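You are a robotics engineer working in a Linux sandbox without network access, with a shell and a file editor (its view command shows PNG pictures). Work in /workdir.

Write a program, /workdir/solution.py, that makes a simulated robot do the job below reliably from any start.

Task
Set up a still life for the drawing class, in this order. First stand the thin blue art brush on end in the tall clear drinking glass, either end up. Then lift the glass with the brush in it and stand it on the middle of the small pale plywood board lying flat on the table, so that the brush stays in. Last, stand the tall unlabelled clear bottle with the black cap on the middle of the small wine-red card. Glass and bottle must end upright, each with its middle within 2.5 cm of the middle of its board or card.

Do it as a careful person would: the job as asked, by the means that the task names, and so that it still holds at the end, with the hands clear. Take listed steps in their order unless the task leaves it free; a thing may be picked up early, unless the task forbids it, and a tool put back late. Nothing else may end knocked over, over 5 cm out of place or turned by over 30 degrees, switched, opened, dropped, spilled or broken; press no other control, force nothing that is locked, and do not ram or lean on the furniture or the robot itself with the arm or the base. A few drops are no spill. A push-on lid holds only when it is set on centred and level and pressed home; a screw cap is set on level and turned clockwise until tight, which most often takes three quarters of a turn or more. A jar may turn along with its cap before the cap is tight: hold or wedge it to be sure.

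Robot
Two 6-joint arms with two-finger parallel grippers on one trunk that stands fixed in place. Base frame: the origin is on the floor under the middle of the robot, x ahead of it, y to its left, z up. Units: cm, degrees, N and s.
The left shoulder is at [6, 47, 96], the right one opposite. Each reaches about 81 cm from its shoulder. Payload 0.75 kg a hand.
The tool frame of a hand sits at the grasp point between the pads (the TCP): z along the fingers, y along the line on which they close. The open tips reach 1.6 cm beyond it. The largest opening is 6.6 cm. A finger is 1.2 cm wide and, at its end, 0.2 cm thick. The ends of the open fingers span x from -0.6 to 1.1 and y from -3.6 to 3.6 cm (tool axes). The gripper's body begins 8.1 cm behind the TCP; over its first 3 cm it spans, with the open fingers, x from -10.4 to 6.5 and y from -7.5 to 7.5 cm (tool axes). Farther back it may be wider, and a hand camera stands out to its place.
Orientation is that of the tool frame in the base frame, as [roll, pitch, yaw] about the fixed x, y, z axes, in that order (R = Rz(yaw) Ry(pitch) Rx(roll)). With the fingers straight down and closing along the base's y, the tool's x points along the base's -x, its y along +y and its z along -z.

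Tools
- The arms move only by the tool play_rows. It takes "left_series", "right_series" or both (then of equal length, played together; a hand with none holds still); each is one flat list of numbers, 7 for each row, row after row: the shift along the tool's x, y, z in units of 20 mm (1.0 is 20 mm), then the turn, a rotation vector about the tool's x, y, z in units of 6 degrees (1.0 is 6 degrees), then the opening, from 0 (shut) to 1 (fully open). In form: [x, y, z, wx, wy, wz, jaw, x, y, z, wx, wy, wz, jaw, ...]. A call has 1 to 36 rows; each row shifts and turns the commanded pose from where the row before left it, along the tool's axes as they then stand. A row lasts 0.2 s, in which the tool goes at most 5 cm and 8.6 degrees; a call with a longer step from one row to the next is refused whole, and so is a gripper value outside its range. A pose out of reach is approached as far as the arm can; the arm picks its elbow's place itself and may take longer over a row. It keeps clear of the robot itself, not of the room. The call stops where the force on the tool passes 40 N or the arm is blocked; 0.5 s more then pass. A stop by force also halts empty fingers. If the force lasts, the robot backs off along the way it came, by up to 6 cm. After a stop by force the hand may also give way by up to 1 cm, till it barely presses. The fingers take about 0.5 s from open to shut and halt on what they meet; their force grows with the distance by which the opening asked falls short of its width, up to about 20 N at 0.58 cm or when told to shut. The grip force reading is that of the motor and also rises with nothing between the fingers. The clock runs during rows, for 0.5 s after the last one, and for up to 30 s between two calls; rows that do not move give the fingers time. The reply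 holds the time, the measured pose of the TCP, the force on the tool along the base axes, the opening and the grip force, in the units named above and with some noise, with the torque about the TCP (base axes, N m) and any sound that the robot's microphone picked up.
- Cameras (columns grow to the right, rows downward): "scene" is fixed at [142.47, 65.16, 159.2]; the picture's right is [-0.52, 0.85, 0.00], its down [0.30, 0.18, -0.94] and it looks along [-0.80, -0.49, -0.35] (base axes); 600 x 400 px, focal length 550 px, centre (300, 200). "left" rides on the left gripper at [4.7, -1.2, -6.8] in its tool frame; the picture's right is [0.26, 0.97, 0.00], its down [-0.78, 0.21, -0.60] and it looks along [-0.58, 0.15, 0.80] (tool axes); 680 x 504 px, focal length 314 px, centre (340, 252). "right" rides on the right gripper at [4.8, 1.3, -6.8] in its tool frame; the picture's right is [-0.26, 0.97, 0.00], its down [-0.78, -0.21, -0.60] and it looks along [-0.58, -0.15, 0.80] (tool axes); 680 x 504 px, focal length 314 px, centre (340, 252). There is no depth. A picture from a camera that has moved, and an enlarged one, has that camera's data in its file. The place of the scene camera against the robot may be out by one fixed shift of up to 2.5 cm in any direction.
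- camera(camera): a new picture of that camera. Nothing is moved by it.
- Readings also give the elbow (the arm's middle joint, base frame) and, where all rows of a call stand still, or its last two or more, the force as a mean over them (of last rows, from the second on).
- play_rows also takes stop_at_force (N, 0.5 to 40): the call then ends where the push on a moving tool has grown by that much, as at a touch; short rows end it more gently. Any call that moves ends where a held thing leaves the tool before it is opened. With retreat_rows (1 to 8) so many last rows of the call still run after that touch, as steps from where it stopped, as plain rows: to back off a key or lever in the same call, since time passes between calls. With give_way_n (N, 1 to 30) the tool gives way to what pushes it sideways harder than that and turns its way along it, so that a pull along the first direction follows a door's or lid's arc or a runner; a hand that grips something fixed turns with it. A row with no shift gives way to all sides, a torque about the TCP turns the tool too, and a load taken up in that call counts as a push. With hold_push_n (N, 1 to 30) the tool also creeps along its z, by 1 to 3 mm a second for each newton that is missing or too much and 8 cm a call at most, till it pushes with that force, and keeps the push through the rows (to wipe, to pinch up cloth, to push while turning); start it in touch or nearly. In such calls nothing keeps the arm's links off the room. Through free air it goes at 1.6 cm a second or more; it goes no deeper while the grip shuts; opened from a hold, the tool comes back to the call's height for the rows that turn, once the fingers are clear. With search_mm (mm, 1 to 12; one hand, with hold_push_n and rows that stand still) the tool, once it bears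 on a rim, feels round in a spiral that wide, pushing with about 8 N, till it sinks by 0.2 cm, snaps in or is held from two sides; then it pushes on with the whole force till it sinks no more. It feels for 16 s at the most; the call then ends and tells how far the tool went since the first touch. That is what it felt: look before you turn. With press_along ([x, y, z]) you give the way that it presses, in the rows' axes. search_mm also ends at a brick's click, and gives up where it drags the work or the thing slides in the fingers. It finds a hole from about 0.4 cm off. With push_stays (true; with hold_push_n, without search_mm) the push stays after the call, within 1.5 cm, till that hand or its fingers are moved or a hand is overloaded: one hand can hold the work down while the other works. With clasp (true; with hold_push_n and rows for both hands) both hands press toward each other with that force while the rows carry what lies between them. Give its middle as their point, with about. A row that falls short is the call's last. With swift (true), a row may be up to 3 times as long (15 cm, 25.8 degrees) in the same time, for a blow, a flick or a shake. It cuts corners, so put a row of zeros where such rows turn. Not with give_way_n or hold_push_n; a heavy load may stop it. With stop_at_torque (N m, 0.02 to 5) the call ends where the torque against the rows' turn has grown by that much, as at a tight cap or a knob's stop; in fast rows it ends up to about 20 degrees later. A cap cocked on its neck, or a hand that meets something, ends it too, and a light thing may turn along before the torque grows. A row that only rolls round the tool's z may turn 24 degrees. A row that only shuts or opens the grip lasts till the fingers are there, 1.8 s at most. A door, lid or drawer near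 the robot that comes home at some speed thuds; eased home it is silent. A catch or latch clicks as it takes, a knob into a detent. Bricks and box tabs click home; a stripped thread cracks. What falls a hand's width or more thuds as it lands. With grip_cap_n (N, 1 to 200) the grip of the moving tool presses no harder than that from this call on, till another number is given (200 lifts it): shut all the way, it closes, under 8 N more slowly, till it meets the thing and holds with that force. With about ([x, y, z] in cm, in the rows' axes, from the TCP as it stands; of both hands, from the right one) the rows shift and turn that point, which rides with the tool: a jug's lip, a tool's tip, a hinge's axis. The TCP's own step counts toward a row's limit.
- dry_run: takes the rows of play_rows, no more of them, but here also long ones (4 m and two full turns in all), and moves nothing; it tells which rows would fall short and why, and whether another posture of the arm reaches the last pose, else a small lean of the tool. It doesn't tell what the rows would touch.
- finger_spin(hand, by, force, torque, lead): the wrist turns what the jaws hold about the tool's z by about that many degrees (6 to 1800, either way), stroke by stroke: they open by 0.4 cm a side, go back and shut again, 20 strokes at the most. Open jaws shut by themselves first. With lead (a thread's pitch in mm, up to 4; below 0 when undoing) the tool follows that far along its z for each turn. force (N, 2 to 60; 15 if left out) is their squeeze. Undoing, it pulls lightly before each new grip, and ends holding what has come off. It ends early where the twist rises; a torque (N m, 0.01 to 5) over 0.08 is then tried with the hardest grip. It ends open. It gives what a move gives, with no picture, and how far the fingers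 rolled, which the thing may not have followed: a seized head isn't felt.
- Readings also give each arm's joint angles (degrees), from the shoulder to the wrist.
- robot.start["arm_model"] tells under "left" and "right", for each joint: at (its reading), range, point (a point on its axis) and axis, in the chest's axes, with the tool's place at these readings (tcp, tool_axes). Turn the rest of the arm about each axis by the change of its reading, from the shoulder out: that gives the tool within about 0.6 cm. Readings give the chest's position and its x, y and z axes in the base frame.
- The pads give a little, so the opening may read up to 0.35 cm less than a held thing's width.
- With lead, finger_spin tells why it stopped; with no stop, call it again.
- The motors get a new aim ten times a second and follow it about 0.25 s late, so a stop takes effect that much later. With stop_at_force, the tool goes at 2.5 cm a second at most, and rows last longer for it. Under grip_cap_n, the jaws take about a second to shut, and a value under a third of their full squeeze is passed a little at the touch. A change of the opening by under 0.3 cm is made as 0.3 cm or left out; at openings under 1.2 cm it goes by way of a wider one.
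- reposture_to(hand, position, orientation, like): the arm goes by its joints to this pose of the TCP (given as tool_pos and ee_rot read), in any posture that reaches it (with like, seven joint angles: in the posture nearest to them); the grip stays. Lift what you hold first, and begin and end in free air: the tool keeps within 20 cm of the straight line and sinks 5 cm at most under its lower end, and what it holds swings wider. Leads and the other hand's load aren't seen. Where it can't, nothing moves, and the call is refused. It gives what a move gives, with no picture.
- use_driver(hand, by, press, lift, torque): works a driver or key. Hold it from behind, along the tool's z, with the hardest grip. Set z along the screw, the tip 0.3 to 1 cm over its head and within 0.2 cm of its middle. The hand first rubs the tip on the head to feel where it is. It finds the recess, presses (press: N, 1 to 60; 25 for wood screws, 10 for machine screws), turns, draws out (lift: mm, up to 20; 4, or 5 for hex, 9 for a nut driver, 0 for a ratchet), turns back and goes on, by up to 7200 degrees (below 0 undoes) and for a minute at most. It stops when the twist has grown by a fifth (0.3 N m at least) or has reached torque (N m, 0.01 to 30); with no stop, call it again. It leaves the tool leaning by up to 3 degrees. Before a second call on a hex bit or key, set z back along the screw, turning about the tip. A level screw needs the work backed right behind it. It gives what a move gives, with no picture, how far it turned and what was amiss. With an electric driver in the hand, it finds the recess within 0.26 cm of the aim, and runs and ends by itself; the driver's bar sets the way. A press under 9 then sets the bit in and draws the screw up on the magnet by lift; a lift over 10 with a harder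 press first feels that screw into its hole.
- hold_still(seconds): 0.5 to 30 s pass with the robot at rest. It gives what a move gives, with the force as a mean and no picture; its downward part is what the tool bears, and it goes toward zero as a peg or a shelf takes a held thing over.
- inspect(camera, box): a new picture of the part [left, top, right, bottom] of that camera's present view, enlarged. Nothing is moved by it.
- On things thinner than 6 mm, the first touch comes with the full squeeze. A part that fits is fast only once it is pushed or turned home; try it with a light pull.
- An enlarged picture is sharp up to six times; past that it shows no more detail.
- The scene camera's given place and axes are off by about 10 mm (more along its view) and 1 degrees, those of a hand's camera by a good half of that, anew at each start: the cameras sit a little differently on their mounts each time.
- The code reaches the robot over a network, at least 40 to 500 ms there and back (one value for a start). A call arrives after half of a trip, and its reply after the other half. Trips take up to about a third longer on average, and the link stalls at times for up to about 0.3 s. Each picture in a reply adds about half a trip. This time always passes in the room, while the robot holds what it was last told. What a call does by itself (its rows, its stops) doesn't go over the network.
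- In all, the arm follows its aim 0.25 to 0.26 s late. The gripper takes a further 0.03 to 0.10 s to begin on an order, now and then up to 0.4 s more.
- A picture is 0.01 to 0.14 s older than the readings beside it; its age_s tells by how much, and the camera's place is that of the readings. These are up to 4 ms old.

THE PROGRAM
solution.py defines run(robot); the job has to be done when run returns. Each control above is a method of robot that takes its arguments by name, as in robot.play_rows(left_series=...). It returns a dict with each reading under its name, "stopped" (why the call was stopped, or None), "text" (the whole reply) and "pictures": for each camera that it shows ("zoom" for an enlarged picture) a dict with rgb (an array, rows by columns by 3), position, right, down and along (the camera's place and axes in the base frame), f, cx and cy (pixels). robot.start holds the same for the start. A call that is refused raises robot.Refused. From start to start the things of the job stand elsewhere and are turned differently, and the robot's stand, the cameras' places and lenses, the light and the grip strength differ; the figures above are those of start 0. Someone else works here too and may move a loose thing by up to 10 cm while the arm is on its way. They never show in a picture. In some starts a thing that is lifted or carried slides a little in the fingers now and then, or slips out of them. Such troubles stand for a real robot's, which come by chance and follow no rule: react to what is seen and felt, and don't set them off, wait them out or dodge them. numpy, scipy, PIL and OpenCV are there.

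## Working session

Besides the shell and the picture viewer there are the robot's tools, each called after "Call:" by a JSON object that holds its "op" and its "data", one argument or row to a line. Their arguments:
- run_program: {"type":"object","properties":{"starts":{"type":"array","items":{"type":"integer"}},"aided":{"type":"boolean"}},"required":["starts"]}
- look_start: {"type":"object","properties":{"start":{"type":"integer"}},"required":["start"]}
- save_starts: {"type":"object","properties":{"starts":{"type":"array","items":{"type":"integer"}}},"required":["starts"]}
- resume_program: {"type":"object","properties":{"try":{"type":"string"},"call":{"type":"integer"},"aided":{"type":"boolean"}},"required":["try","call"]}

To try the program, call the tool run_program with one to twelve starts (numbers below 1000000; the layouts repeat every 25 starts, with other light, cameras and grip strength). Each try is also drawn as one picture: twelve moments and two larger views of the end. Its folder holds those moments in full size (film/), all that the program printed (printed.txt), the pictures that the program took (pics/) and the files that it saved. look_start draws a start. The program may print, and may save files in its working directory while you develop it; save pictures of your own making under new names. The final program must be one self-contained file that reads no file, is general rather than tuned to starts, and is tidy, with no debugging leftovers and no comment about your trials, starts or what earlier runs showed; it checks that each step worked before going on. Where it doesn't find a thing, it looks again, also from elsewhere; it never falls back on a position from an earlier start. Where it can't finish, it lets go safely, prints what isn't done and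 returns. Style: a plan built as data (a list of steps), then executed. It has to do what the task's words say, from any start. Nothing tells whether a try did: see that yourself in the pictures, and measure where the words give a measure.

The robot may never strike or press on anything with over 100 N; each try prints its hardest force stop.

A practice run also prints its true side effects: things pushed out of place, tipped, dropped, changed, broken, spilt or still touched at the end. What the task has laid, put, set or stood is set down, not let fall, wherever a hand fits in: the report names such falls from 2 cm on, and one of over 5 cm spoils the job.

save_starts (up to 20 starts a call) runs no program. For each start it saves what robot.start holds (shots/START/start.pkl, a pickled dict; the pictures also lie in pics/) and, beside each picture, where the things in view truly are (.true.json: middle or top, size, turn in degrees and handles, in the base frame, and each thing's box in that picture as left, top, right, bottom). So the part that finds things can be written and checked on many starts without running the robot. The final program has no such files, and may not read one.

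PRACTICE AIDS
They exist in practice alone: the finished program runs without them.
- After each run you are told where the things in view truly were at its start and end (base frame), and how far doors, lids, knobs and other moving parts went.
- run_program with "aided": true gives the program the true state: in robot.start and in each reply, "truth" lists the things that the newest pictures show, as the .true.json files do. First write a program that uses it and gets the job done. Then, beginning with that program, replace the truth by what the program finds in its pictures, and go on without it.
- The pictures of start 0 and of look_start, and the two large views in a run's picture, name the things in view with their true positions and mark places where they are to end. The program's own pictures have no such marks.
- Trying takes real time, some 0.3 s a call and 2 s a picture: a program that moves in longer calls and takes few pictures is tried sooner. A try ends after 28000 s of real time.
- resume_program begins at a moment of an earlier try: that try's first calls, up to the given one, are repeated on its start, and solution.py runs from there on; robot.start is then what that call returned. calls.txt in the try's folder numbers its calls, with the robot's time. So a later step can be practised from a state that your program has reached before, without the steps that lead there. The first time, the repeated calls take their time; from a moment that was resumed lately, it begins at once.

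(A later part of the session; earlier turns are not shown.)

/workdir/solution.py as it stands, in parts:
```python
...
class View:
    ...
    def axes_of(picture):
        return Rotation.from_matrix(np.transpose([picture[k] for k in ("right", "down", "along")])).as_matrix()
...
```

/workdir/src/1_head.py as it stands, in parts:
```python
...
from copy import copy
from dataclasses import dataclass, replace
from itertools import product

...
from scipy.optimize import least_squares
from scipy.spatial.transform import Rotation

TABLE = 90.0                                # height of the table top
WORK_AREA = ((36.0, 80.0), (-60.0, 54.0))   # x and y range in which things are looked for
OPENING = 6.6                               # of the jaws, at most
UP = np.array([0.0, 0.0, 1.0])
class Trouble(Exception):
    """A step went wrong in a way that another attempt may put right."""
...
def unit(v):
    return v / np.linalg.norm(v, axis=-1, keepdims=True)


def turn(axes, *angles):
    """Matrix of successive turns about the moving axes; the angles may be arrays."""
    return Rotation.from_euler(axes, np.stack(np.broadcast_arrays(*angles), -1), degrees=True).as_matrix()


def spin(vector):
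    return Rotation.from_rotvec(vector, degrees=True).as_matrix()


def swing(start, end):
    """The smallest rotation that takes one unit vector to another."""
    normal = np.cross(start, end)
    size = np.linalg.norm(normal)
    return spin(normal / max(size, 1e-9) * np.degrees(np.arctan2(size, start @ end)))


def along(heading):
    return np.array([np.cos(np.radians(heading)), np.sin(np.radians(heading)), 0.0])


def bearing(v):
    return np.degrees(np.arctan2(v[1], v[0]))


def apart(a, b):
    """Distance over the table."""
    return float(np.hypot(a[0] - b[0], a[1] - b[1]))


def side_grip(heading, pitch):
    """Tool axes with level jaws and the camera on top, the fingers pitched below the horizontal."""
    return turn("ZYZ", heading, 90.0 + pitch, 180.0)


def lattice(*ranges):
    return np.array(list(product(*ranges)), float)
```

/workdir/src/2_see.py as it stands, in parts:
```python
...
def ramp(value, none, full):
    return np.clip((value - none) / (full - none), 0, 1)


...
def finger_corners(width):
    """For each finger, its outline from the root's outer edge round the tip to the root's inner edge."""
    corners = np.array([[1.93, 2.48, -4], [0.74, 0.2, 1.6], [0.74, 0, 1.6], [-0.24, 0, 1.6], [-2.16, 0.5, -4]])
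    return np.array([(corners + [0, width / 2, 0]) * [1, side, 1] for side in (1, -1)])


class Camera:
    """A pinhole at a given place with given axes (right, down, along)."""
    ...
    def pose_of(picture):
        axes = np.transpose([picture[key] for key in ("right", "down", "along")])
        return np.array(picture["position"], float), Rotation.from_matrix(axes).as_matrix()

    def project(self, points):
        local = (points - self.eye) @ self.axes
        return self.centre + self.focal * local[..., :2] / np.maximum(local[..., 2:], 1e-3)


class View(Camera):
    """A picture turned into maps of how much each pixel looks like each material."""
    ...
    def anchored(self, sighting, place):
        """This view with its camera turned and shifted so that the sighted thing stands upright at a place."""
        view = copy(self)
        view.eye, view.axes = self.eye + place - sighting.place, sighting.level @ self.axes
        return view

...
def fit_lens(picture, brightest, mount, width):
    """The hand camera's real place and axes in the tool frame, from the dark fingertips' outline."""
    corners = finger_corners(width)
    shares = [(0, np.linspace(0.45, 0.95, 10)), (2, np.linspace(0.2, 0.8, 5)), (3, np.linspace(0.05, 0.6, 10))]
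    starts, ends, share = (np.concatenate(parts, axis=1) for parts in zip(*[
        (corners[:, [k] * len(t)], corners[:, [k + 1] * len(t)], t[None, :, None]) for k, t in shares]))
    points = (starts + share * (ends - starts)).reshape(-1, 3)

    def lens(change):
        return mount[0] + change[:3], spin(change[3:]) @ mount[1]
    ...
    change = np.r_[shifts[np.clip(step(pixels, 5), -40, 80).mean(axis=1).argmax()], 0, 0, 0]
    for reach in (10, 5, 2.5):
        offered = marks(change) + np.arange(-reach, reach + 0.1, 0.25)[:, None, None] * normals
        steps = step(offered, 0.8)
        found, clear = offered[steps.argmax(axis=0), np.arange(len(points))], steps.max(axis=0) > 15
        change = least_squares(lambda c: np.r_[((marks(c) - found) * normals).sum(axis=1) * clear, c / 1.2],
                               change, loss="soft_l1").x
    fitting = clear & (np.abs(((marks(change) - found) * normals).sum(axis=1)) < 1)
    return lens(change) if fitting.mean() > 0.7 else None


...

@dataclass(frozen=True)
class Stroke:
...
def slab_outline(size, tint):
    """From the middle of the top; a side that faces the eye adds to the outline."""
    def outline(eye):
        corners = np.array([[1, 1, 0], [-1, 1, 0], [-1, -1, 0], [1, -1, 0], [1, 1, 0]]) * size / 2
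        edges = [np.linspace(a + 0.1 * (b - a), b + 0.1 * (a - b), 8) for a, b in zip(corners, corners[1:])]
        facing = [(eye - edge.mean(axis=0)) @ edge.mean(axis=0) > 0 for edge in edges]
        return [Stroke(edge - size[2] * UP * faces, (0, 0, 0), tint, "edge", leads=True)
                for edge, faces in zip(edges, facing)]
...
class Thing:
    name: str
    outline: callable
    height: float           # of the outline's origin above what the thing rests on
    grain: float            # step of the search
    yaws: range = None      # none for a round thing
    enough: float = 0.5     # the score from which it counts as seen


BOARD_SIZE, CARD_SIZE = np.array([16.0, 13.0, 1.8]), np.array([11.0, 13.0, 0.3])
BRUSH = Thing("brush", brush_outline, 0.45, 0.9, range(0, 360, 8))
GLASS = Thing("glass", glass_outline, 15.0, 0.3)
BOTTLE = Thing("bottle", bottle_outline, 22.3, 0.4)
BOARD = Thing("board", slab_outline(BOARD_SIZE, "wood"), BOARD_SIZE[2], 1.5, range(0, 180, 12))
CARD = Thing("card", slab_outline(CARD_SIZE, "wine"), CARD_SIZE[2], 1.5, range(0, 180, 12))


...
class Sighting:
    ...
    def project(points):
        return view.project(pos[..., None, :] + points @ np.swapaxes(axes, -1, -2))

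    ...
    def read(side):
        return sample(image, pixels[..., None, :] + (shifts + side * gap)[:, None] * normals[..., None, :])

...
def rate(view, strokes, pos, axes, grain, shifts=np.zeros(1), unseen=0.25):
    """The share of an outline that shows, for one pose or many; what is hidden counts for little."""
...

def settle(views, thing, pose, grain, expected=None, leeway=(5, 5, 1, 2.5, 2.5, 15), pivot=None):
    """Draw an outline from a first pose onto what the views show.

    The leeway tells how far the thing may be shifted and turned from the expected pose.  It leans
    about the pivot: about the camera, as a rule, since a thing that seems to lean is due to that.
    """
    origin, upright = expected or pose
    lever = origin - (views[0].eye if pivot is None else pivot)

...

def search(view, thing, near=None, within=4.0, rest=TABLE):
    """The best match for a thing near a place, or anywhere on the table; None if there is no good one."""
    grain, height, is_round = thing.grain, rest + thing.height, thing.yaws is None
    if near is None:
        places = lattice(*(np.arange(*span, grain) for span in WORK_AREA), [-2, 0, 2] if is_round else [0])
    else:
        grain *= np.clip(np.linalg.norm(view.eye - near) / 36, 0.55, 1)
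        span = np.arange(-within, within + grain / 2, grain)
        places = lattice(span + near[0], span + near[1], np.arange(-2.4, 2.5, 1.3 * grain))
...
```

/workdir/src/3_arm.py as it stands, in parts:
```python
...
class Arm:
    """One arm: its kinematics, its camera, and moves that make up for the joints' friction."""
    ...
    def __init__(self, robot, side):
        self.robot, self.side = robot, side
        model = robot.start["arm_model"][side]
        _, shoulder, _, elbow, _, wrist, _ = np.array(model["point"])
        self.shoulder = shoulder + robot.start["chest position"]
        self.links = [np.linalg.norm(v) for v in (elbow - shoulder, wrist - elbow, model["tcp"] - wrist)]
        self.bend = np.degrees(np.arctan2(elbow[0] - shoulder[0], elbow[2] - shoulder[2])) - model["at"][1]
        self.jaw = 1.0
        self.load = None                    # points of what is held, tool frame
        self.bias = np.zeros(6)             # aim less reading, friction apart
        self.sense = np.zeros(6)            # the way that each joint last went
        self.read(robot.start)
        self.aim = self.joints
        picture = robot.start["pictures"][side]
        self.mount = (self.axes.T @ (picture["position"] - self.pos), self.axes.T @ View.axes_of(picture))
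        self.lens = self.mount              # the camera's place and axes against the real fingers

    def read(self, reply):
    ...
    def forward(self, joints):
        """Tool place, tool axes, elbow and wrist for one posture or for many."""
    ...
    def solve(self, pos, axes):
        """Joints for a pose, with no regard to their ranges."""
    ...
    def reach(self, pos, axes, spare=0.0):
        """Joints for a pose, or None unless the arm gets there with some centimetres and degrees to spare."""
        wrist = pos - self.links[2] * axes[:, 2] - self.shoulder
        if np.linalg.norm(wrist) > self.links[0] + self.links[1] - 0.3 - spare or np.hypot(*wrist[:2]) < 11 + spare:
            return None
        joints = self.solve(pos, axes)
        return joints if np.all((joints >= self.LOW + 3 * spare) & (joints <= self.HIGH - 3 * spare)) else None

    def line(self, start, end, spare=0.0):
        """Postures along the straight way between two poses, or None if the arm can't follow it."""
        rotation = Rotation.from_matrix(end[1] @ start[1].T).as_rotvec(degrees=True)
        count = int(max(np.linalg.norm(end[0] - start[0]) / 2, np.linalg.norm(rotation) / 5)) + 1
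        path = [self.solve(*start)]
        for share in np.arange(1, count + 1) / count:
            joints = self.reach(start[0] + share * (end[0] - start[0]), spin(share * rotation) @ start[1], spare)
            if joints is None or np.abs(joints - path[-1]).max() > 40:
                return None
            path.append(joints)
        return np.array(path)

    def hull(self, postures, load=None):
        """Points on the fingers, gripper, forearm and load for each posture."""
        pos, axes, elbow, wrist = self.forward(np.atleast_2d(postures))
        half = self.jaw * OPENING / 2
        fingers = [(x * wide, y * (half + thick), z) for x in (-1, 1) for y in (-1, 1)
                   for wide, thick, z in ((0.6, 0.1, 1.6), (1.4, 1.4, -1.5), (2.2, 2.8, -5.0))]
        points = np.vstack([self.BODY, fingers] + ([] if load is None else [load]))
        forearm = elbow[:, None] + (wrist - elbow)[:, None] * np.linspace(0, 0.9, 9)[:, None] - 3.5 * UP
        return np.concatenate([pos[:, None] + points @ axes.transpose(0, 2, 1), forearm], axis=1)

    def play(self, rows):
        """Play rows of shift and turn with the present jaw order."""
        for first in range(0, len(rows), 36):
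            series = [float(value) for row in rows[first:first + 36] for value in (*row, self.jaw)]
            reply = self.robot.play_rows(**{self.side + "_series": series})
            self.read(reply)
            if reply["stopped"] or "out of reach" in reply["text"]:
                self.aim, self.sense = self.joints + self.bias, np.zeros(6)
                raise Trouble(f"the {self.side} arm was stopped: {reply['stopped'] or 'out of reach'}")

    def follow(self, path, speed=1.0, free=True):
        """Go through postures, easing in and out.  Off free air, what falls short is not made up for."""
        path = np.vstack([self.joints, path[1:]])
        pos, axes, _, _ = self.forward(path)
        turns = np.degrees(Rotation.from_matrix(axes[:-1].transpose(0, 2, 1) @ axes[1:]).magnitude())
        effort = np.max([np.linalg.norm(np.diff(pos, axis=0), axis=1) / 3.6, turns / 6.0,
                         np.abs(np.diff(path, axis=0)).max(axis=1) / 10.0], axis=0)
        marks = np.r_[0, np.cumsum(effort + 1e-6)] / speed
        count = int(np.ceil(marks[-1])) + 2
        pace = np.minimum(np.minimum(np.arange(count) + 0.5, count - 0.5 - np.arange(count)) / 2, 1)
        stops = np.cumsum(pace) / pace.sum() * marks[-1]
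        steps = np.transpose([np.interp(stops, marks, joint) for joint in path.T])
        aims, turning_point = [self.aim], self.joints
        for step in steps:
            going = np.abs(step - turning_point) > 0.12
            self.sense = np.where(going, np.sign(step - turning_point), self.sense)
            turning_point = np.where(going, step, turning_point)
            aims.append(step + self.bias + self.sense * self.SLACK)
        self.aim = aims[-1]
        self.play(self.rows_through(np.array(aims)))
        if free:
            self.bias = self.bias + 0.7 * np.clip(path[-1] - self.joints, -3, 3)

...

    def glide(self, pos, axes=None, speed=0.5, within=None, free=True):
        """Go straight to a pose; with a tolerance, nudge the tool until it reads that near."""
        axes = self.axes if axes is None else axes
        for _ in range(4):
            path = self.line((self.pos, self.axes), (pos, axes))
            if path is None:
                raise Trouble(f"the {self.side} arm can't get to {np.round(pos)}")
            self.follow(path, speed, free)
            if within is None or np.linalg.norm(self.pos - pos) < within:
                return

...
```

View /workdir/v/a.png

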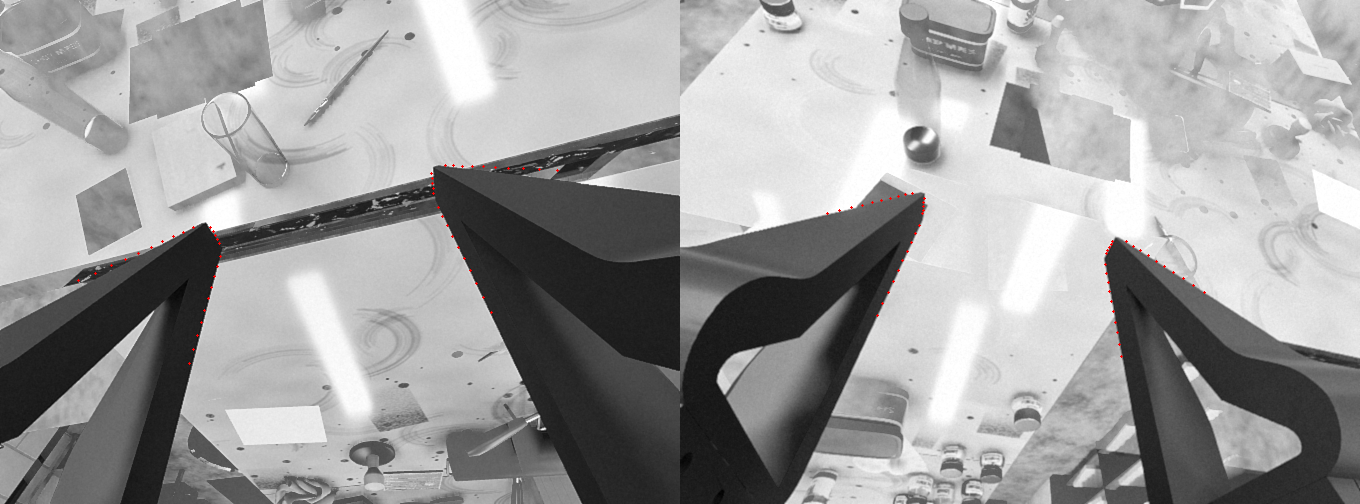

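```bash
cd /workdir; python3 - <<'E'
s=open('src/2_see.py').read()
s=s.replace('''    """The hand camera's real place and axes in the tool frame, from the dark fingertips' outline."""''','''    """A hand camera's real pose in the tool frame, from the dark fingertips, and the share of them that fits."""''')
s=s.replace("    return lens(change) if fitting.mean() > 0.7 else None","    return lens(change), fitting.mean()")
a=s.index('def search(')
s=s[:a]+'''def search(view, thing, near=None, within=4.0, lean=6):
    """The best match for a thing near a place, or anywhere on the table; None if there is no good one."""
    grain, is_round = thing.grain, thing.yaws is None
    if near is None:
        height, rises = TABLE + thing.height, [-2, 0, 2]
        spans = [np.arange(*span, grain) for span in WORK_AREA]
    else:
        grain *= np.clip(np.linalg.norm(view.eye - near) / 36, 0.55, 1)
        height, rises = near[2], spread(min(within, 2.6), 1.3 * grain)
        spans = [middle + spread(within, grain) for middle in near[:2]]
    places = lattice(*spans, height + np.array(rises if is_round else [0]))
    places = places[np.all(np.abs(view.project(places) - view.centre) < view.centre + 20, axis=1)]
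    if not len(places):
        return None
    if is_round:
        axes = turn("Z", bearing((view.eye - places).T))
        eye = np.median(np.einsum("ni,nij->nj", view.eye - places, axes), axis=0)
    else:
        axes = np.tile(turn("Z", np.array(thing.yaws)), (len(places), 1, 1))
        places, eye = np.repeat(places, len(thing.yaws), axis=0), 40 * UP
    scores = rate(view, [stroke for stroke in thing.outline(eye) if stroke.leads], places, axes, grain)
    pixels, beside = view.project(places), 2 * grain * view.focal / np.linalg.norm(places - view.eye, axis=1)
    leans = spin(lattice(*[spread(lean * is_round, 1)] * 2, [0]))
    sightings = []
    for _ in range(20 if near is None else 8):
        best = scores.argmax()
        place, upright = places[best], axes[best]
        scores[(axes[:, :, 0] @ upright[:, 0] > 0.9) & (np.linalg.norm(pixels - pixels[best], axis=1) < beside)] = -1
        fits = rate(view, thing.outline((view.eye - place) @ upright), np.tile(place, (len(leans), 1)),
                    leans @ upright, grain)
        sightings.append(settle([view], thing, (place, leans[fits.argmax()] @ upright), grain,
                                (np.r_[place[:2], height], upright), (5, 5, 1, 0.4 * lean, 0.4 * lean, 15)))
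    best = max(sightings, key=lambda sighting: sighting.score)
    return best if best.score > thing.enough - (0 if near is None else 0.2) else None


def pick_brush_pose(views, places, axes):
    """Of many poses of the brush off the table, the one that shows best in all views, drawn onto them."""
    scores = sum(rate(view, BRUSH.outline((view.eye - places[0]) @ axes[0]), places, axes, 0.5) for view in views)
    return max((settle(views, BRUSH, (places[k], axes[k]), 0.5, leeway=(1.5, 1.5, 1.5, 5, 5, 5), pivot=places[k])
                for k in np.argsort(scores)[-30::6]), key=lambda sighting: sighting.score)
'''
s=s.replace('''def settle(views, thing, pose, grain, expected=None, leeway=(5, 5, 1, 2.5, 2.5, 15), pivot=None):''','''def settle(views, thing, pose, grain, expected=None, leeway=(1, 1, 1, 2.5, 2.5, 5), pivot=None):''')
s=s.replace('''BRUSH = Thing("brush", brush_outline, 0.45, 0.9, range(0, 360, 8))
GLASS = Thing("glass", glass_outline, 15.0, 0.3)
BOTTLE = Thing("bottle", bottle_outline, 22.3, 0.4)
BOARD = Thing("board", slab_outline(BOARD_SIZE, "wood"), BOARD_SIZE[2], 1.5, range(0, 180, 12))
CARD = Thing("card", slab_outline(CARD_SIZE, "wine"), CARD_SIZE[2], 1.5, range(0, 180, 12))
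''','''BRUSH = Thing("brush", brush_outline, 0.45, 0.9, 0.68, range(0, 360, 8))
GLASS = Thing("glass", glass_outline, 15.0, 0.3, 0.76)
BOTTLE = Thing("bottle", bottle_outline, 22.3, 0.4, 0.6)
BOARD = Thing("board", slab_outline(BOARD_SIZE, "wood"), BOARD_SIZE[2], 1.5, 0.7, range(0, 180, 12))
CARD = Thing("card", slab_outline(CARD_SIZE, "wine"), CARD_SIZE[2], 1.5, 0.7, range(0, 180, 12))
''')
s=s.replace('''    yaws: range = None      # none for a round thing
    enough: float = 0.5     # the score from which it counts as seen
''','''    enough: float           # the score from which it counts as seen
    yaws: range = None      # none for a round thing
''')
open('src/2_see.py','w').write(s)

s=open('src/1_head.py').read()
s+='''

def spread(reach, step):
    """Steps to either side of zero."""
    return np.arange(-int(reach / step), int(reach / step) + 1) * step


def compose(outer, inner):
    """A pose is a place and axes; the inner one is given in the outer one's frame."""
    return outer[0] + outer[1] @ inner[0], outer[1] @ inner[1]


def invert(pose):
    return -pose[1].T @ pose[0], pose[1].T


def shifted(pose, shift):
    return pose[0] + shift, pose[1]
'''
s=s.replace("from scipy.spatial.transform","from scipy.spatial import KDTree\nfrom scipy.spatial.transform").replace("from itertools import product","from functools import partial\nfrom itertools import islice, product").replace("dataclass, replace","dataclass")
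open('src/1_head.py','w').write(s)

s=open('src/3_arm.py').read()
s=s.replace('''        self.aim = self.joints
        picture = robot.start["pictures"][side]
        self.mount = (self.axes.T @ (picture["position"] - self.pos), self.axes.T @ View.axes_of(picture))
        self.lens = self.mount              # the camera's place and axes against the real fingers
''','''        self.aim = self.home = self.joints
        picture = robot.start["pictures"][side]
        self.mount = compose(invert(self.pose), Camera.pose_of(picture))
        self.lens, self.lens_fit = self.mount, 0.7      # the camera's pose against the real fingers
        self.brightest = np.mean(picture["rgb"], axis=2)

    @property
    def pose(self):
        return self.pos, self.axes
''')
s=s.replace('''        self.load = None                    # points of what is held, tool frame
''','''        self.held = None                    # the thing between the fingers
        self.hold = None                    # its pose in the tool frame
''')
a=s.index('    def follow('); b=s.index('        pos, axes, _, _ = self.forward(path)')
s=s[:a]+'''    def follow(self, path, speed=1.0, free=True):
        """Go through postures, easing in and out.  Off free air, what falls short is not made up for."""
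'''+s[b:]
s=s.replace("aims, turning_point = [self.aim], self.joints","aims, turning_point = [self.aim], path[0]")
a=s.index('    def glide(')
s=s[:a]+'''    def glide(self, pos, axes, speed=0.5, within=np.inf):
        """Go straight to a pose, and nudge the tool until it reads that near."""
        for _ in range(4):
            path = self.line(self.pose, (pos, axes))
            if path is None:
                raise Trouble(f"the {self.side} arm can't get to {np.round(pos)}")
            self.follow(path, speed)
            if np.linalg.norm(self.pos - pos) < within:
                return

    def touch_down(self, pos, axes, farthest):
        """Sink from a pose in short steps until the tool stays behind its aim."""
        aim, least = self.pose, np.inf
        for depth in np.arange(0.6, farthest, 0.3):
            path = self.line(aim, (pos - depth * UP, axes))
            if path is None:
                break
            self.follow(path, 0.25, free=False)
            aim = (pos - depth * UP, axes)
            lag = self.pos[2] - aim[0][2]
            least = min(least, lag)
            if lag > least + 0.55:
                return
        raise Trouble(f"the {self.side} hand felt nothing under it")

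    def set_jaw(self, width):
        self.jaw = width / OPENING
        self.play(np.zeros((4, 6)))

    def look(self):
        picture = self.robot.camera(camera=self.side)["pictures"][self.side]
        self.pos, self.axes = compose(Camera.pose_of(picture), invert(self.mount))
        self.joints = self.solve(*self.pose)
        if self.jaw == 1 and self.lens_fit < 0.95:
            self.brightest = np.maximum(self.brightest, np.mean(picture["rgb"], axis=2))
            lens, fit = fit_lens(picture, self.brightest, self.mount, self.width)
            if fit > self.lens_fit:
                self.lens, self.lens_fit = lens, fit
        return View(picture, compose(self.pose, self.lens), self.pos + finger_corners(self.width) @ self.axes.T)
'''
a=s.index('    def hull('); b=s.index('    def play(')
s=s[:a]+'''    def hull(self, postures, load=None, jaw=OPENING):
        """Points on the fingers, gripper, load and the forearm's underside, for each posture."""
        pos, axes, elbow, wrist = self.forward(np.atleast_2d(postures))
        fingers = [(x * wide, y * (jaw / 2 + thick), z) for x in (-1, 1) for y in (-1, 1)
                   for wide, thick, z in ((0.6, 0.1, 1.6), (1.4, 1.4, -1.5), (2.2, 2.8, -5.0))]
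        points = np.vstack([self.BODY, fingers] + ([] if load is None else [load]))
        forearm = elbow[:, None] + (wrist - elbow)[:, None] * np.linspace(0, 0.9, 9)[:, None] - 3.5 * UP
        return np.concatenate([pos[:, None] + points @ axes.transpose(0, 2, 1), forearm], axis=1)

'''+s[b:]
s=s.replace('''    def line(self, start, end, spare=0.0):
        """Postures along the straight way between two poses, or None if the arm can't follow it."""
        rotation = Rotation.from_matrix(end[1] @ start[1].T).as_rotvec(degrees=True)
        count = int(max(np.linalg.norm(end[0] - start[0]) / 2, np.linalg.norm(rotation) / 5)) + 1
        path = [self.solve(*start)]
        for share in np.arange(1, count + 1) / count:
            joints = self.reach(start[0] + share * (end[0] - start[0]), spin(share * rotation) @ start[1], spare)
            if joints is None or np.abs(joints - path[-1]).max() > 40:
                return None
            path.append(joints)
        return np.array(path)
''','''    def line(self, *poses, spare=0.0):
        """Postures along the straight ways between poses, or None if the arm can't follow them."""
        path = [self.solve(*poses[0])]
        for start, end in zip(poses, poses[1:]):
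            rotation = Rotation.from_matrix(end[1] @ start[1].T).as_rotvec(degrees=True)
            count = int(max(np.linalg.norm(end[0] - start[0]) / 2.5, np.linalg.norm(rotation) / 6)) + 1
            for share in np.arange(1, count + 1) / count:
                joints = self.reach(start[0] + share * (end[0] - start[0]), spin(share * rotation) @ start[1], spare)
                if joints is None or np.abs(joints - path[-1]).max() > 40:
                    return None
                path.append(joints)
        return np.array(path)
''')
open('src/3_arm.py','w').write(s)
E
cat > src/4_cell.py <<'E'


# ---------------------------------------------------------------- the table as a whole

def brush_points(pose):
    return pose[0] + np.linspace(*BRUSH_ENDS, 10)[:, None] * pose[1][:, 0]


class Cell:
    """Both arms, where the things were last seen, safe ways between them, and places to look from."""

    MARGIN = 5.0            # kept from everything on long moves
    CLUTTER = 79.0          # beyond this x stand the workshop's own things
    OVERVIEWS = [("right", (55, -24)), ("left", (61, 22)), ("right", (58, 6)), ("left", (54, -4)),
                 ("right", (56, -42)), ("left", (56, 38))]

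    def __init__(self, robot):
        self.robot = robot
        self.arms = {side: Arm(robot, side) for side in ("right", "left")}
        self.poses = {}
        self.lean = None    # the way that the brush leans while it stands in the glass

    def other(self, arm):
        return self.arms["left" if arm.side == "right" else "right"]

    def nearest_arms(self, place):
        return sorted(self.arms.values(), key=lambda arm: apart(arm.shoulder, place))

    def rest(self, place):
        """The height of what a thing at this place rests on."""
        for slab, size in ((BOARD, BOARD_SIZE), (CARD, CARD_SIZE)):
            if slab in self.poses:
                middle, axes = self.poses[slab]
                if np.all(np.abs((place - middle) @ axes)[:2] < size[:2] / 2):
                    return middle[2]
        return TABLE

    def note(self, thing, sighting):
        rest = TABLE if thing in (BOARD, CARD) else self.rest(sighting.place)
        self.poses[thing] = np.r_[sighting.place[:2], rest + thing.height], spin(bearing(sighting.axes[:, 0]) * UP)

    def posts(self, skip=None):
        """Upright cylinders round the tall things, as the middle of the top and the radius."""
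        tops = {thing: pose[0] for thing, pose in self.poses.items() if thing is not skip}
        posts = [(tops[thing] + rise * UP, 3.2) for thing, rise in ((GLASS, 0), (BOTTLE, 0.8)) if thing in tops]
        if GLASS in tops and self.lean is not None:
            posts.append((tops[GLASS] + 2 * self.lean + 8 * UP, 4.0))
        return posts

    def gaps(self, arm, hulls, skip=None):
        """For each hull, its least distance from the table, the clutter, the other arm and each post."""
        x, z = hulls[..., 0], hulls[..., 2]
        ground = np.where(x < 30, TABLE + 7, TABLE if GLASS in self.poses and BOTTLE in self.poses else TABLE + 23)
        if BOARD in self.poses:
            ground = ground + 2 * (np.linalg.norm(hulls - self.poses[BOARD][0], axis=-1) < 12)
        other = self.other(arm)
        gaps = [z - ground, np.maximum(self.CLUTTER - x, z - TABLE - 32),
                KDTree(other.hull(other.joints, self.load(other))[0]).query(hulls)[0] - 6]
        for top, radius in self.posts(skip):
            beside, above = np.linalg.norm((hulls - top)[..., :2], axis=-1) - radius, z - top[2]
            gaps.append(np.hypot(beside.clip(0), above.clip(0)) + np.maximum(beside, above).clip(max=0))
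        return np.min(gaps, axis=-1).T

    @staticmethod
    def load(arm):
        return brush_points(arm.hold) if arm.held is BRUSH else None

    def route(self, arm, goal):
        """The shortest of some ways through the joints' space that keeps its distance; None if none does."""
        start, options = arm.joints, [[arm.joints, goal]]
        for back, fold in product((8, 16, 28, 42), (0, -0.7, 0.6)):
            lift = np.array([0, -back, fold * back, 0, 0, 0])
            options += [[start, (start + goal) / 2 + lift, goal], [start, start + lift, goal],
                        [start, goal + lift, goal], [start, start + lift, goal + lift, goal]]
        best, least = None, np.inf
        for stops in options:
            stops[1:-1] = [np.clip(stop, arm.LOW, arm.HIGH) for stop in stops[1:-1]]
            path = np.vstack([start] + [np.linspace(a, b, int(np.abs(b - a).max() / 4) + 2)[1:]
                                        for a, b in zip(stops, stops[1:])])
            pos, _, _, wrist = arm.forward(path)
            steps = np.linalg.norm(np.diff(pos, axis=0), axis=1) + 0.15 * np.abs(np.diff(path, axis=0)).max(axis=1)
            if steps.sum() > least or np.linalg.norm((wrist - arm.shoulder)[:, :2], axis=1).min() < 6:
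                continue
            gaps = self.gaps(arm, arm.hull(path, self.load(arm), arm.jaw * OPENING))
            tight = (self.MARGIN + 1 - gaps[1:]).clip(0).sum(axis=1)
            off_table = (WORK_AREA[0][0] + 10 - pos[1:, 0]).clip(0) * (arm.held is not None)
            cost = steps @ (1 + 0.5 * tight + 0.3 * off_table)
            if cost < least and np.all(gaps >= np.minimum(self.MARGIN, np.minimum(gaps[0], gaps[-1]) - 0.4)):
                best, least = path, cost
        return best

    def travel(self, arm, goal):
        path = self.route(arm, goal)
        if path is None:
            raise Trouble(f"the {arm.side} arm has no clear way")
        arm.follow(path, 1.0 if arm.held is None else 0.7)

    def park(self, arm):
        if np.abs(arm.joints - arm.home).max() > 5:
            self.travel(arm, arm.home)

    def views(self, arm, points, distance, rise, coming=None):
        """Take an arm to one new place after another from which it sees some points, and look.

        Coming: a hull that the other arm is about to take up.
        """
        middle, other = np.mean(points, axis=0), self.other(arm)
        coming = other.hull(other.joints)[0] if coming is None else coming
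        blinds = np.vstack([coming] + [top - np.arange(0, 15, 3)[:, None] * UP for top, _ in self.posts()
                                       if apart(top, middle) > 5])
        options = []
        for aside, slope, far, roll in lattice(range(-60, 61, 10), range(25, 66, 10), (0.85, 1, 1.2, 1.45), (0, 180)):
            heading = bearing(middle - arm.shoulder) + aside
            sight = turn("ZY", heading, slope)[:, 0]
            axes = turn("ZYZ", heading, 90 + slope + (-20 if roll else 20), roll)
            joints = arm.reach(middle - far * distance * sight - axes @ arm.lens[0], axes, spare=1)
            if joints is not None:
                eye = middle - far * distance * sight
                lines = eye + np.linspace(0.1, 0.9, 16)[:, None, None] * (points - eye)
                options.append((joints, sight, lines, abs(slope - rise) / 12 + 4 * abs(far - 1)))
        if not options:
            return
        postures, sights, lines, costs = (np.array(column) for column in zip(*options))
        costs += 6 * ramp(KDTree(blinds).query(lines)[0].min(axis=1), 5, 2).mean(axis=1)
        hulls = arm.hull(postures)
        while True:
            free = np.minimum(self.gaps(arm, hulls).min(axis=1), KDTree(coming).query(hulls)[0].min(axis=1) - 6)
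            totals = np.where(free > self.MARGIN, costs + np.abs(postures - arm.joints).max(axis=1) / 200, np.inf)
            best = totals.argmin()
            if totals[best] == np.inf:
                return
            path = self.route(arm, postures[best])
            costs[best] = np.inf
            if path is not None:
                arm.follow(path)
                costs += 5 * ramp(sights @ sights[best], np.cos(np.radians(40)), np.cos(np.radians(15)))
                yield arm.look()

    def overviews(self, near=None):
        """Views of one part of the table after another, beginning near a place."""
        spots = sorted(self.OVERVIEWS, key=lambda spot: 0 if near is None else apart(spot[1], near))
        tours = [self.views(self.arms[side], np.array([[*spot, TABLE + 9]]), 48, 50) for side, spot in spots]
        for _ in range(2):
            for tour in tours:
                yield from islice(tour, 1)
            yield View(self.robot.camera(camera="scene")["pictures"]["scene"])

    def find(self, things):
        """Look all over the table for those of the things whose place isn't known."""
        missing = [thing for thing in things if thing not in self.poses]
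        for view in self.overviews(self.lost_at) if missing else ():
            levelled = False
            for thing in list(missing):
                sighting = search(view, thing)
                if sighting:
                    self.note(thing, sighting)
                    missing.remove(thing)
                    if not levelled:
                        view, levelled = view.anchored(sighting, self.poses[thing][0]), True
            if not missing:
                return
        if missing:
            raise Trouble("can't find the " + ", the ".join(thing.name for thing in missing))

    lost_at = None

    def lose(self, thing):
        self.lost_at = self.poses.pop(thing)[0]
        return Trouble(f"the {thing.name} isn't where it was")

    def anchor(self, view, thing):
        """A view set right by a thing that it shows, or None.  A thing seen far off its place was moved."""
        place = self.poses[thing][0]
        sightings = [search(view, thing, place, 6)]
        if not sightings[0] or sightings[0].score < thing.enough:
            sightings.append(search(view, thing))
        sighting = max(filter(None, sightings), key=lambda found: found.score, default=None)
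        if sighting and apart(sighting.place, place) > 4.5:
            self.note(thing, sighting)
        return sighting and view.anchored(sighting, self.poses[thing][0])

    def watch(self, arm, thing, points, distance, rise, coming=None):
        """Views from one place after another, each set right by the thing."""
        for view in islice(self.views(arm, points, distance, rise, coming), 5):
            view = self.anchor(view, thing)
            if view:
                yield view
E
python3 - <<'E'
s=open('/workdir/src/2_see.py').read()
s=s.replace('''BOARD_SIZE, CARD_SIZE =''','''BRUSH_ENDS = (-8.35, 14.15)         # along its x
GLASS_FLOOR = 13.6                  # below the rim, inside
BOARD_SIZE, CARD_SIZE =''')
open('/workdir/src/2_see.py','w').write(s)
E
cat > src/5_brush.py <<'E'


# ---------------------------------------------------------------- the brush into the glass

PINCH = np.array([0.25, 0.0, 1.1])      # where a thing pinched off the table lies in the tool frame
BRUSH_JAW = 2.6                         # opening with which the fingers come down round the brush
LEAN = 7.0                              # of the brush as it goes in, so that it settles away from the hand


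@dataclass(frozen=True)
class BrushGrip:
    """A grip near one end of the brush, with the longer part along the tool's -x."""
    end: int            # 1 if the bristles go in first, -1 if the handle does
    tilt: float         # of the fingers toward the longer part
    roll: float         # about the brush

    @property
    def tip(self):
        return BRUSH_ENDS[self.end > 0]

    def tool(self, brush):
        axes = turn("ZXY", bearing(self.end * brush[1][:, 0]), self.roll, 180 - self.tilt)
        return brush[0] + (self.tip - 16.6 * self.end) * brush[1][:, 0] - axes @ PINCH, axes

    def stations(self, brush):
        """Two places from which the hand looks at the brush, and the last one above it."""
        pos, axes = self.tool(brush)
        return [(pos + axes @ [2.5, 0, -13], axes), (pos + axes @ [0, 0, -5.5], axes), (pos + 1.5 * UP, axes)]


def entry_poses(rim, heading, hold, grip):
    """Tool poses with the brush's tip over the rim, then on the floor of the glass, then drawn back."""
    ahead, down = along(heading), grip.end * hold[1][:, 0]
    axes = side_grip(heading, LEAN + np.degrees(np.arctan2(down[2], -down[0])))
    axes = swing(axes @ down, -unit(UP + np.tan(np.radians(LEAN)) * ahead)) @ axes
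    tip = axes @ (hold[0] + grip.tip * hold[1][:, 0])
    over, inside = rim + 2.5 * UP + 0.2 * ahead - tip, rim - (GLASS_FLOOR - 0.4) * UP - 0.8 * ahead - tip
    inside[2] = max(inside[2], rim[2] + 2.2)
    return [(over, axes), (inside, axes), (inside - 8 * ahead + 4 * UP, axes)]


def strain(arm, path):
    """How near a way comes to the arm's full stretch or to the end of a joint's range."""
    stretch = np.linalg.norm(arm.forward(path)[3] - arm.shoulder, axis=1).max()
    return ramp(stretch, 55, 60) + ramp(np.minimum(path - arm.LOW, arm.HIGH - path).min(), 18, 3)


def plan_entry(cell, arm, hold, grip):
    """The cost and heading of the best way to put the held brush into the glass."""
    rim, best = cell.poses[GLASS][0], (np.inf, None)
    for aside in range(-80, 81, 8):
        heading = bearing(rim - arm.shoulder) + aside
        path = arm.line(*entry_poses(rim, heading, hold, grip), spare=0.7)
        if path is not None:
            room = cell.gaps(arm, arm.hull(path), skip=GLASS).min()
            if room > 2:
                best = min(best, (strain(arm, path) + 2 * ramp(room, 7, 2) + abs(aside - 30) / 100, heading))
    return best


def plan_brush_grip(cell):
    """The arm and grip with most room, among those that can also put the brush into the glass."""
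    brush = cell.poses[BRUSH]
    for arm in cell.nearest_arms(brush[0]):
        cell.park(cell.other(arm))
        options = []
        for end, tilt in product((1, -1), (-5, 5, 15, 25, 35)):
            entry = None
            for roll in (0, -10, 10, -20, 20, -30, 30):
                grip = BrushGrip(end, tilt, roll)
                path = arm.line(*grip.stations(brush), shifted(grip.tool(brush), -0.7 * UP), spare=0.4)
                if path is None:
                    continue
                room = cell.gaps(arm, arm.hull(path, jaw=5))[:, 1:].min()
                entry = entry or plan_entry(cell, arm, compose(invert(grip.tool(brush)), brush), grip)
                if room > 0.8 and entry[1] is not None:
                    cost = strain(arm, path) + 4 * ramp(room, 5.5, 0.8) + abs(roll) / 15 + abs(tilt - 15) / 50
                    options.append((cost + entry[0], grip))
        if options:
            return arm, min(options, key=lambda option: option[0])[1]
    raise Trouble("no hand can take the brush where it lies")


def take_brush(cell):
    """Pinch the brush off the table, steering by the hand's own camera."""
    for _ in range(3):
        arm, grip = plan_brush_grip(cell)
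        believed = cell.poses[BRUSH]
        cell.travel(arm, arm.solve(*grip.stations(believed)[0]))
        view = arm.look()
        sighting = search(view, BRUSH, believed[0], 8)
        if not sighting or sighting.score < BRUSH.enough - 0.1:
            raise cell.lose(BRUSH)
        cell.note(BRUSH, sighting)
        brush = sighting.pos, cell.poses[BRUSH][1]
        path = arm.line(arm.pose, *grip.stations(brush)[1:], shifted(grip.tool(brush), -0.7 * UP), spare=0.1)
        if (brush[1][:, 0] @ believed[1][:, 0] > 0.95 and apart(brush[0], believed[0]) < 3.5 and path is not None
                and cell.gaps(arm, arm.hull(path, jaw=5))[:, 1:].min() > 0.8):
            break
    else:
        raise Trouble("found no steady way to the brush")
    arm.glide(*grip.stations(brush)[1])
    closer = settle([arm.look()], BRUSH, (sighting.pos, sighting.axes), 0.6, leeway=(0.6, 0.6, 0.4, 1, 1, 3))
    if closer.score < 0.35:
        raise cell.lose(BRUSH)
    brush = closer.pos, spin(bearing(closer.axes[:, 0]) * UP)
    above = grip.stations(brush)[2]
    arm.set_jaw(BRUSH_JAW)
    arm.glide(*above, speed=0.3, within=0.4)
    arm.touch_down(*above, 5.0)
    arm.set_jaw(0)
    if not 0.15 < arm.width < 1.3:
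        raise Trouble("the fingers missed the brush")
    arm.held, arm.hold = BRUSH, compose(invert(grip.tool(brush)), brush)
    arm.taken_at = arm.pose
    del cell.poses[BRUSH]
    arm.glide(*shifted(above, 7 * UP), speed=0.4)
    return arm, grip


def sight_held_brush(cell, arm, grip):
    """The held brush's pose against the glass, from two places of the other hand."""
    rim, expected = cell.poses[GLASS][0], compose(arm.pose, arm.hold)
    points = np.array([rim - 6 * UP, rim, rim + 6 * UP, rim + 12 * UP])
    pinch = arm.pos + arm.axes @ PINCH
    twists = spin(lattice(spread(4, 4), spread(28, 4), [0]) @ [np.cross(UP, arm.axes[:, 1]), arm.axes[:, 1], UP])
    shifts = lattice(*[spread(3.5, 0.7)] * 2, spread(2.4, 1.2))
    places = (pinch + twists @ (expected[0] - pinch) + shifts[:, None]).reshape(-1, 3)
    axes = np.tile(twists @ expected[1], (len(shifts), 1, 1))
    views = []
    for view in cell.watch(cell.other(arm), GLASS, points, 36, 38):
        if apart(cell.poses[GLASS][0], rim) > 0:
            return None
        for earlier in views:
            if unit(view.eye - rim) @ unit(earlier.eye - rim) < 0.93:
                sighting = pick_brush_pose([view, earlier], places, axes)
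                if sighting.score > 0.45:
                    return sighting.pos, sighting.axes
        views.append(view)
    raise Trouble("can't see the brush over the glass")


def put_brush_in_glass(cell):
    cell.find([BRUSH])
    arm, grip = take_brush(cell)
    heading = None
    for _ in range(6):
        if heading is None:
            heading = plan_entry(cell, arm, arm.hold, grip)[1]
            if heading is None:
                raise Trouble("the brush can't be brought to the glass")
            cell.travel(arm, arm.solve(*entry_poses(cell.poses[GLASS][0], heading, arm.hold, grip)[0]))
        arm.glide(*entry_poses(cell.poses[GLASS][0], heading, arm.hold, grip)[0], speed=0.3, within=0.4)
        brush = sight_held_brush(cell, arm, grip)
        if brush is None:
            heading = None
            continue
        arm.hold = compose(invert(arm.pose), brush)
        over, inside, away = entry_poses(cell.poses[GLASS][0], heading, arm.hold, grip)
        if arm.line(arm.pose, over, inside, away) is None:
            heading = None
        elif apart(brush_points(brush)[-(grip.end > 0)], cell.poses[GLASS][0]) < 1.2:
            break
    else:
        raise Trouble("the brush won't line up with the glass")
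    arm.glide(*over, speed=0.3, within=0.3)
    arm.glide(*inside, speed=0.3, within=0.3)
    arm.set_jaw(BRUSH_JAW)
    arm.held, cell.lean = None, along(heading)
    arm.glide(*away, speed=0.3)
    arm.set_jaw(OPENING)


def brush_is_in_glass(cell):
    """Look from two sides for the brush leaning from the floor of the glass over its rim."""
    cell.find([GLASS])
    rim = cell.poses[GLASS][0]
    points = np.array([rim - 12 * UP, rim, rim + 7 * UP])
    ways, feet, ends = zip(*product(range(0, 360, 6), lattice(*[spread(2.1, 0.7)] * 2, [-GLASS_FLOOR]), (0, 1)))
    rising = unit(2.5 * np.array([along(way) for way in ways]) - feet)
    axis = rising * np.where(ends, -1, 1)[:, None]
    places = rim + feet - np.take(BRUSH_ENDS, ends)[:, None] * axis
    axes = np.stack([axis, unit(np.cross([1, 0, 0], axis)), np.cross(axis, unit(np.cross([1, 0, 0], axis)))], axis=2)
    views = []
    for view in islice(cell.watch(cell.nearest_arms(rim)[0], GLASS, points, 32, 40), 3):
        for earlier in views:
            sighting = pick_brush_pose([view, earlier], places, axes)
            if sighting.score > 0.45:
                top = max(brush_points((sighting.pos, sighting.axes)), key=lambda point: point[2])
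                cell.lean = along(bearing(top - rim))
                return True
        views.append(view)
    cell.lean = None
    return False
E
cat > src/6_stand.py <<'E'


# ---------------------------------------------------------------- glass and bottle onto board and card

@dataclass(frozen=True)
class SideGrip:
    below: float        # the TCP below the origin of the thing's outline
    widths: tuple       # the range of openings at which the thing is held


SIDE_GRIPS = {GLASS: SideGrip(3.5, (5.0, 6.45)), BOTTLE: SideGrip(2.4, (2.0, 4.6))}
STATIONS = [(14.0, 9.0), (8.5, 4.0), (4.2, 0.5)]    # behind and above the grip, where the hand looks
PITCH = 13.0                                        # of the fingers, so that the gripper clears the table
CLEAR = 1.5                                         # under a carried thing


def side_pose(point, heading, back=0.0, up=0.0):
    return point - back * along(heading) + up * UP, side_grip(heading, PITCH)


def carry_height(cell, thing, target):
    return max(cell.poses[target][0][2], cell.poses[thing][0][2] - thing.height) + CLEAR


def side_options(cell, arm, thing, point, stations, rise):
    """Cost of each heading from which the hand can come to a grip point and go straight up from it."""
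    options = {}
    for aside in range(-84, 85, 7):
        heading = bearing(point - arm.shoulder) + aside
        path = arm.line(*(side_pose(point, heading, *station) for station in [*stations, (0, -0.7), (0, rise)]),
                        spare=0.7)
        if path is not None:
            room = (cell.gaps(arm, arm.hull(path), skip=thing)[:, 1:]).min()
            if room > 1.5:
                options[heading] = strain(arm, path) + 3 * ramp(room, 6, 1.5) + abs(abs(aside) - 30) / 60
    return options


def carry_way(cell, arm, thing, start, end):
    """The way of a carried thing between two tool poses, bent round what stands between; None if there is none."""
    body = side_grip(0, PITCH).T @ (lattice([-3.2, 0, 3.2], [-3.2, 0, 3.2], [-9, 0]) * [1, 1, 1]).T
    across = np.cross(UP, end[0] - start[0]) / max(apart(end[0], start[0]), 1)
    halfway = spin(Rotation.from_matrix(end[1] @ start[1].T).as_rotvec(degrees=True) / 2) @ start[1]
    for bend in (0, 5, -5, 10, -10, 16, -16):
        path = arm.line(start, ((start[0] + end[0]) / 2 + bend * across, halfway), end, spare=0.3)
        if path is None:
            continue
        gaps, pos = cell.gaps(arm, arm.hull(path, body.T), skip=thing)[:, 1:], arm.forward(path)[0]
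        if thing is BOTTLE:
            gaps = np.c_[gaps, [slab_gap(cell.poses[BOARD], BOARD_SIZE, point) - 3.2 for point in pos]]
        gaps = np.c_[gaps, pos[:, 0] - WORK_AREA[0][0]]
        if np.all(gaps >= np.minimum(3.5, np.minimum(gaps[0], gaps[-1]) - 0.4)):
            return path
    return None


def slab_gap(pose, size, point):
    return np.linalg.norm((np.abs((point - pose[0]) @ pose[1]) - size / 2)[:2].clip(0))


def plan_move(cell, thing, target):
    """The arm, and its headings for taking the thing and for setting it down."""
    grip = SIDE_GRIPS[thing]
    source, goal = cell.poses[thing][0] - grip.below * UP, cell.poses[target][0] + (thing.height - grip.below) * UP
    height = carry_height(cell, thing, target) + thing.height - grip.below
    for arm in cell.nearest_arms((source + goal) / 2):
        cell.park(cell.other(arm))
        takes = side_options(cell, arm, thing, source, STATIONS, height - source[2])
        puts = side_options(cell, arm, thing, goal, STATIONS[1:], height - goal[2])
        if thing is GLASS and cell.lean is not None:
            takes = {way: cost + 3 * ramp(along(way) @ cell.lean, -0.3, -0.8) for way, cost in takes.items()}
        for take, put in sorted(product(takes, puts), key=lambda p: takes[p[0]] + puts[p[1]] + abs(p[0] - p[1]) / 80):
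            if carry_way(cell, arm, thing, side_pose(source, take, up=height - source[2]),
                         side_pose(goal, put, up=height - goal[2])) is not None:
                return arm, take, put
    raise Trouble(f"no hand can bring the {thing.name} to the {target.name}")


def close_in(cell, arm, thing, heading):
    """Bring the open fingers round a standing thing from the side, station by station."""
    below, nominal = SIDE_GRIPS[thing].below, side_grip(heading, PITCH)
    sighting, first, uprights = None, None, []
    point, axes = cell.poses[thing][0] - below * UP, nominal
    for back, up in STATIONS + STATIONS[-1:] * 3:
        if first:
            arm.glide(side_pose(point, heading, back, up)[0], axes, speed=0.35)
        view, before = arm.look(), point
        if first:
            sighting = search(view, thing, arm.pos + error.T @ (point + below * UP - arm.pos), 1.5)
        else:
            sighting = search(view, thing, point + below * UP, 5)
        if not sighting:
            raise cell.lose(thing)
        uprights.append(sighting.axes[:, 2])
        level = swing(unit(np.sum(uprights, axis=0)), UP)
        offset = level @ (sighting.pos - arm.pos) - below * UP
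        first = first or (arm.pos, sighting.pos - arm.pos)
        drift = bearing(arm.pos - first[0]) - bearing(level @ (first[1] - sighting.pos + arm.pos))
        yaw = np.clip((drift + 180) % 360 - 180, -5, 5) * ramp(apart(arm.pos, first[0]), 2, 8)
        error = spin(yaw * UP) @ level
        point, axes = arm.pos + spin(yaw * UP) @ offset, error.T @ nominal
        cell.poses[thing] = np.r_[point[:2], cell.poses[thing][0][2]], np.eye(3)
        aside = abs(np.cross(along(heading), point - arm.pos)[2])
        if back == STATIONS[-1][0] and aside < (0.2 if thing is GLASS else 0.4) and apart(point, before) < 0.6:
            break
    else:
        if aside > 0.5:
            raise Trouble(f"the hand won't line up with the {thing.name}")
    arm.glide(point - 0.2 * along(heading), axes, speed=0.2)
    return point, axes, error


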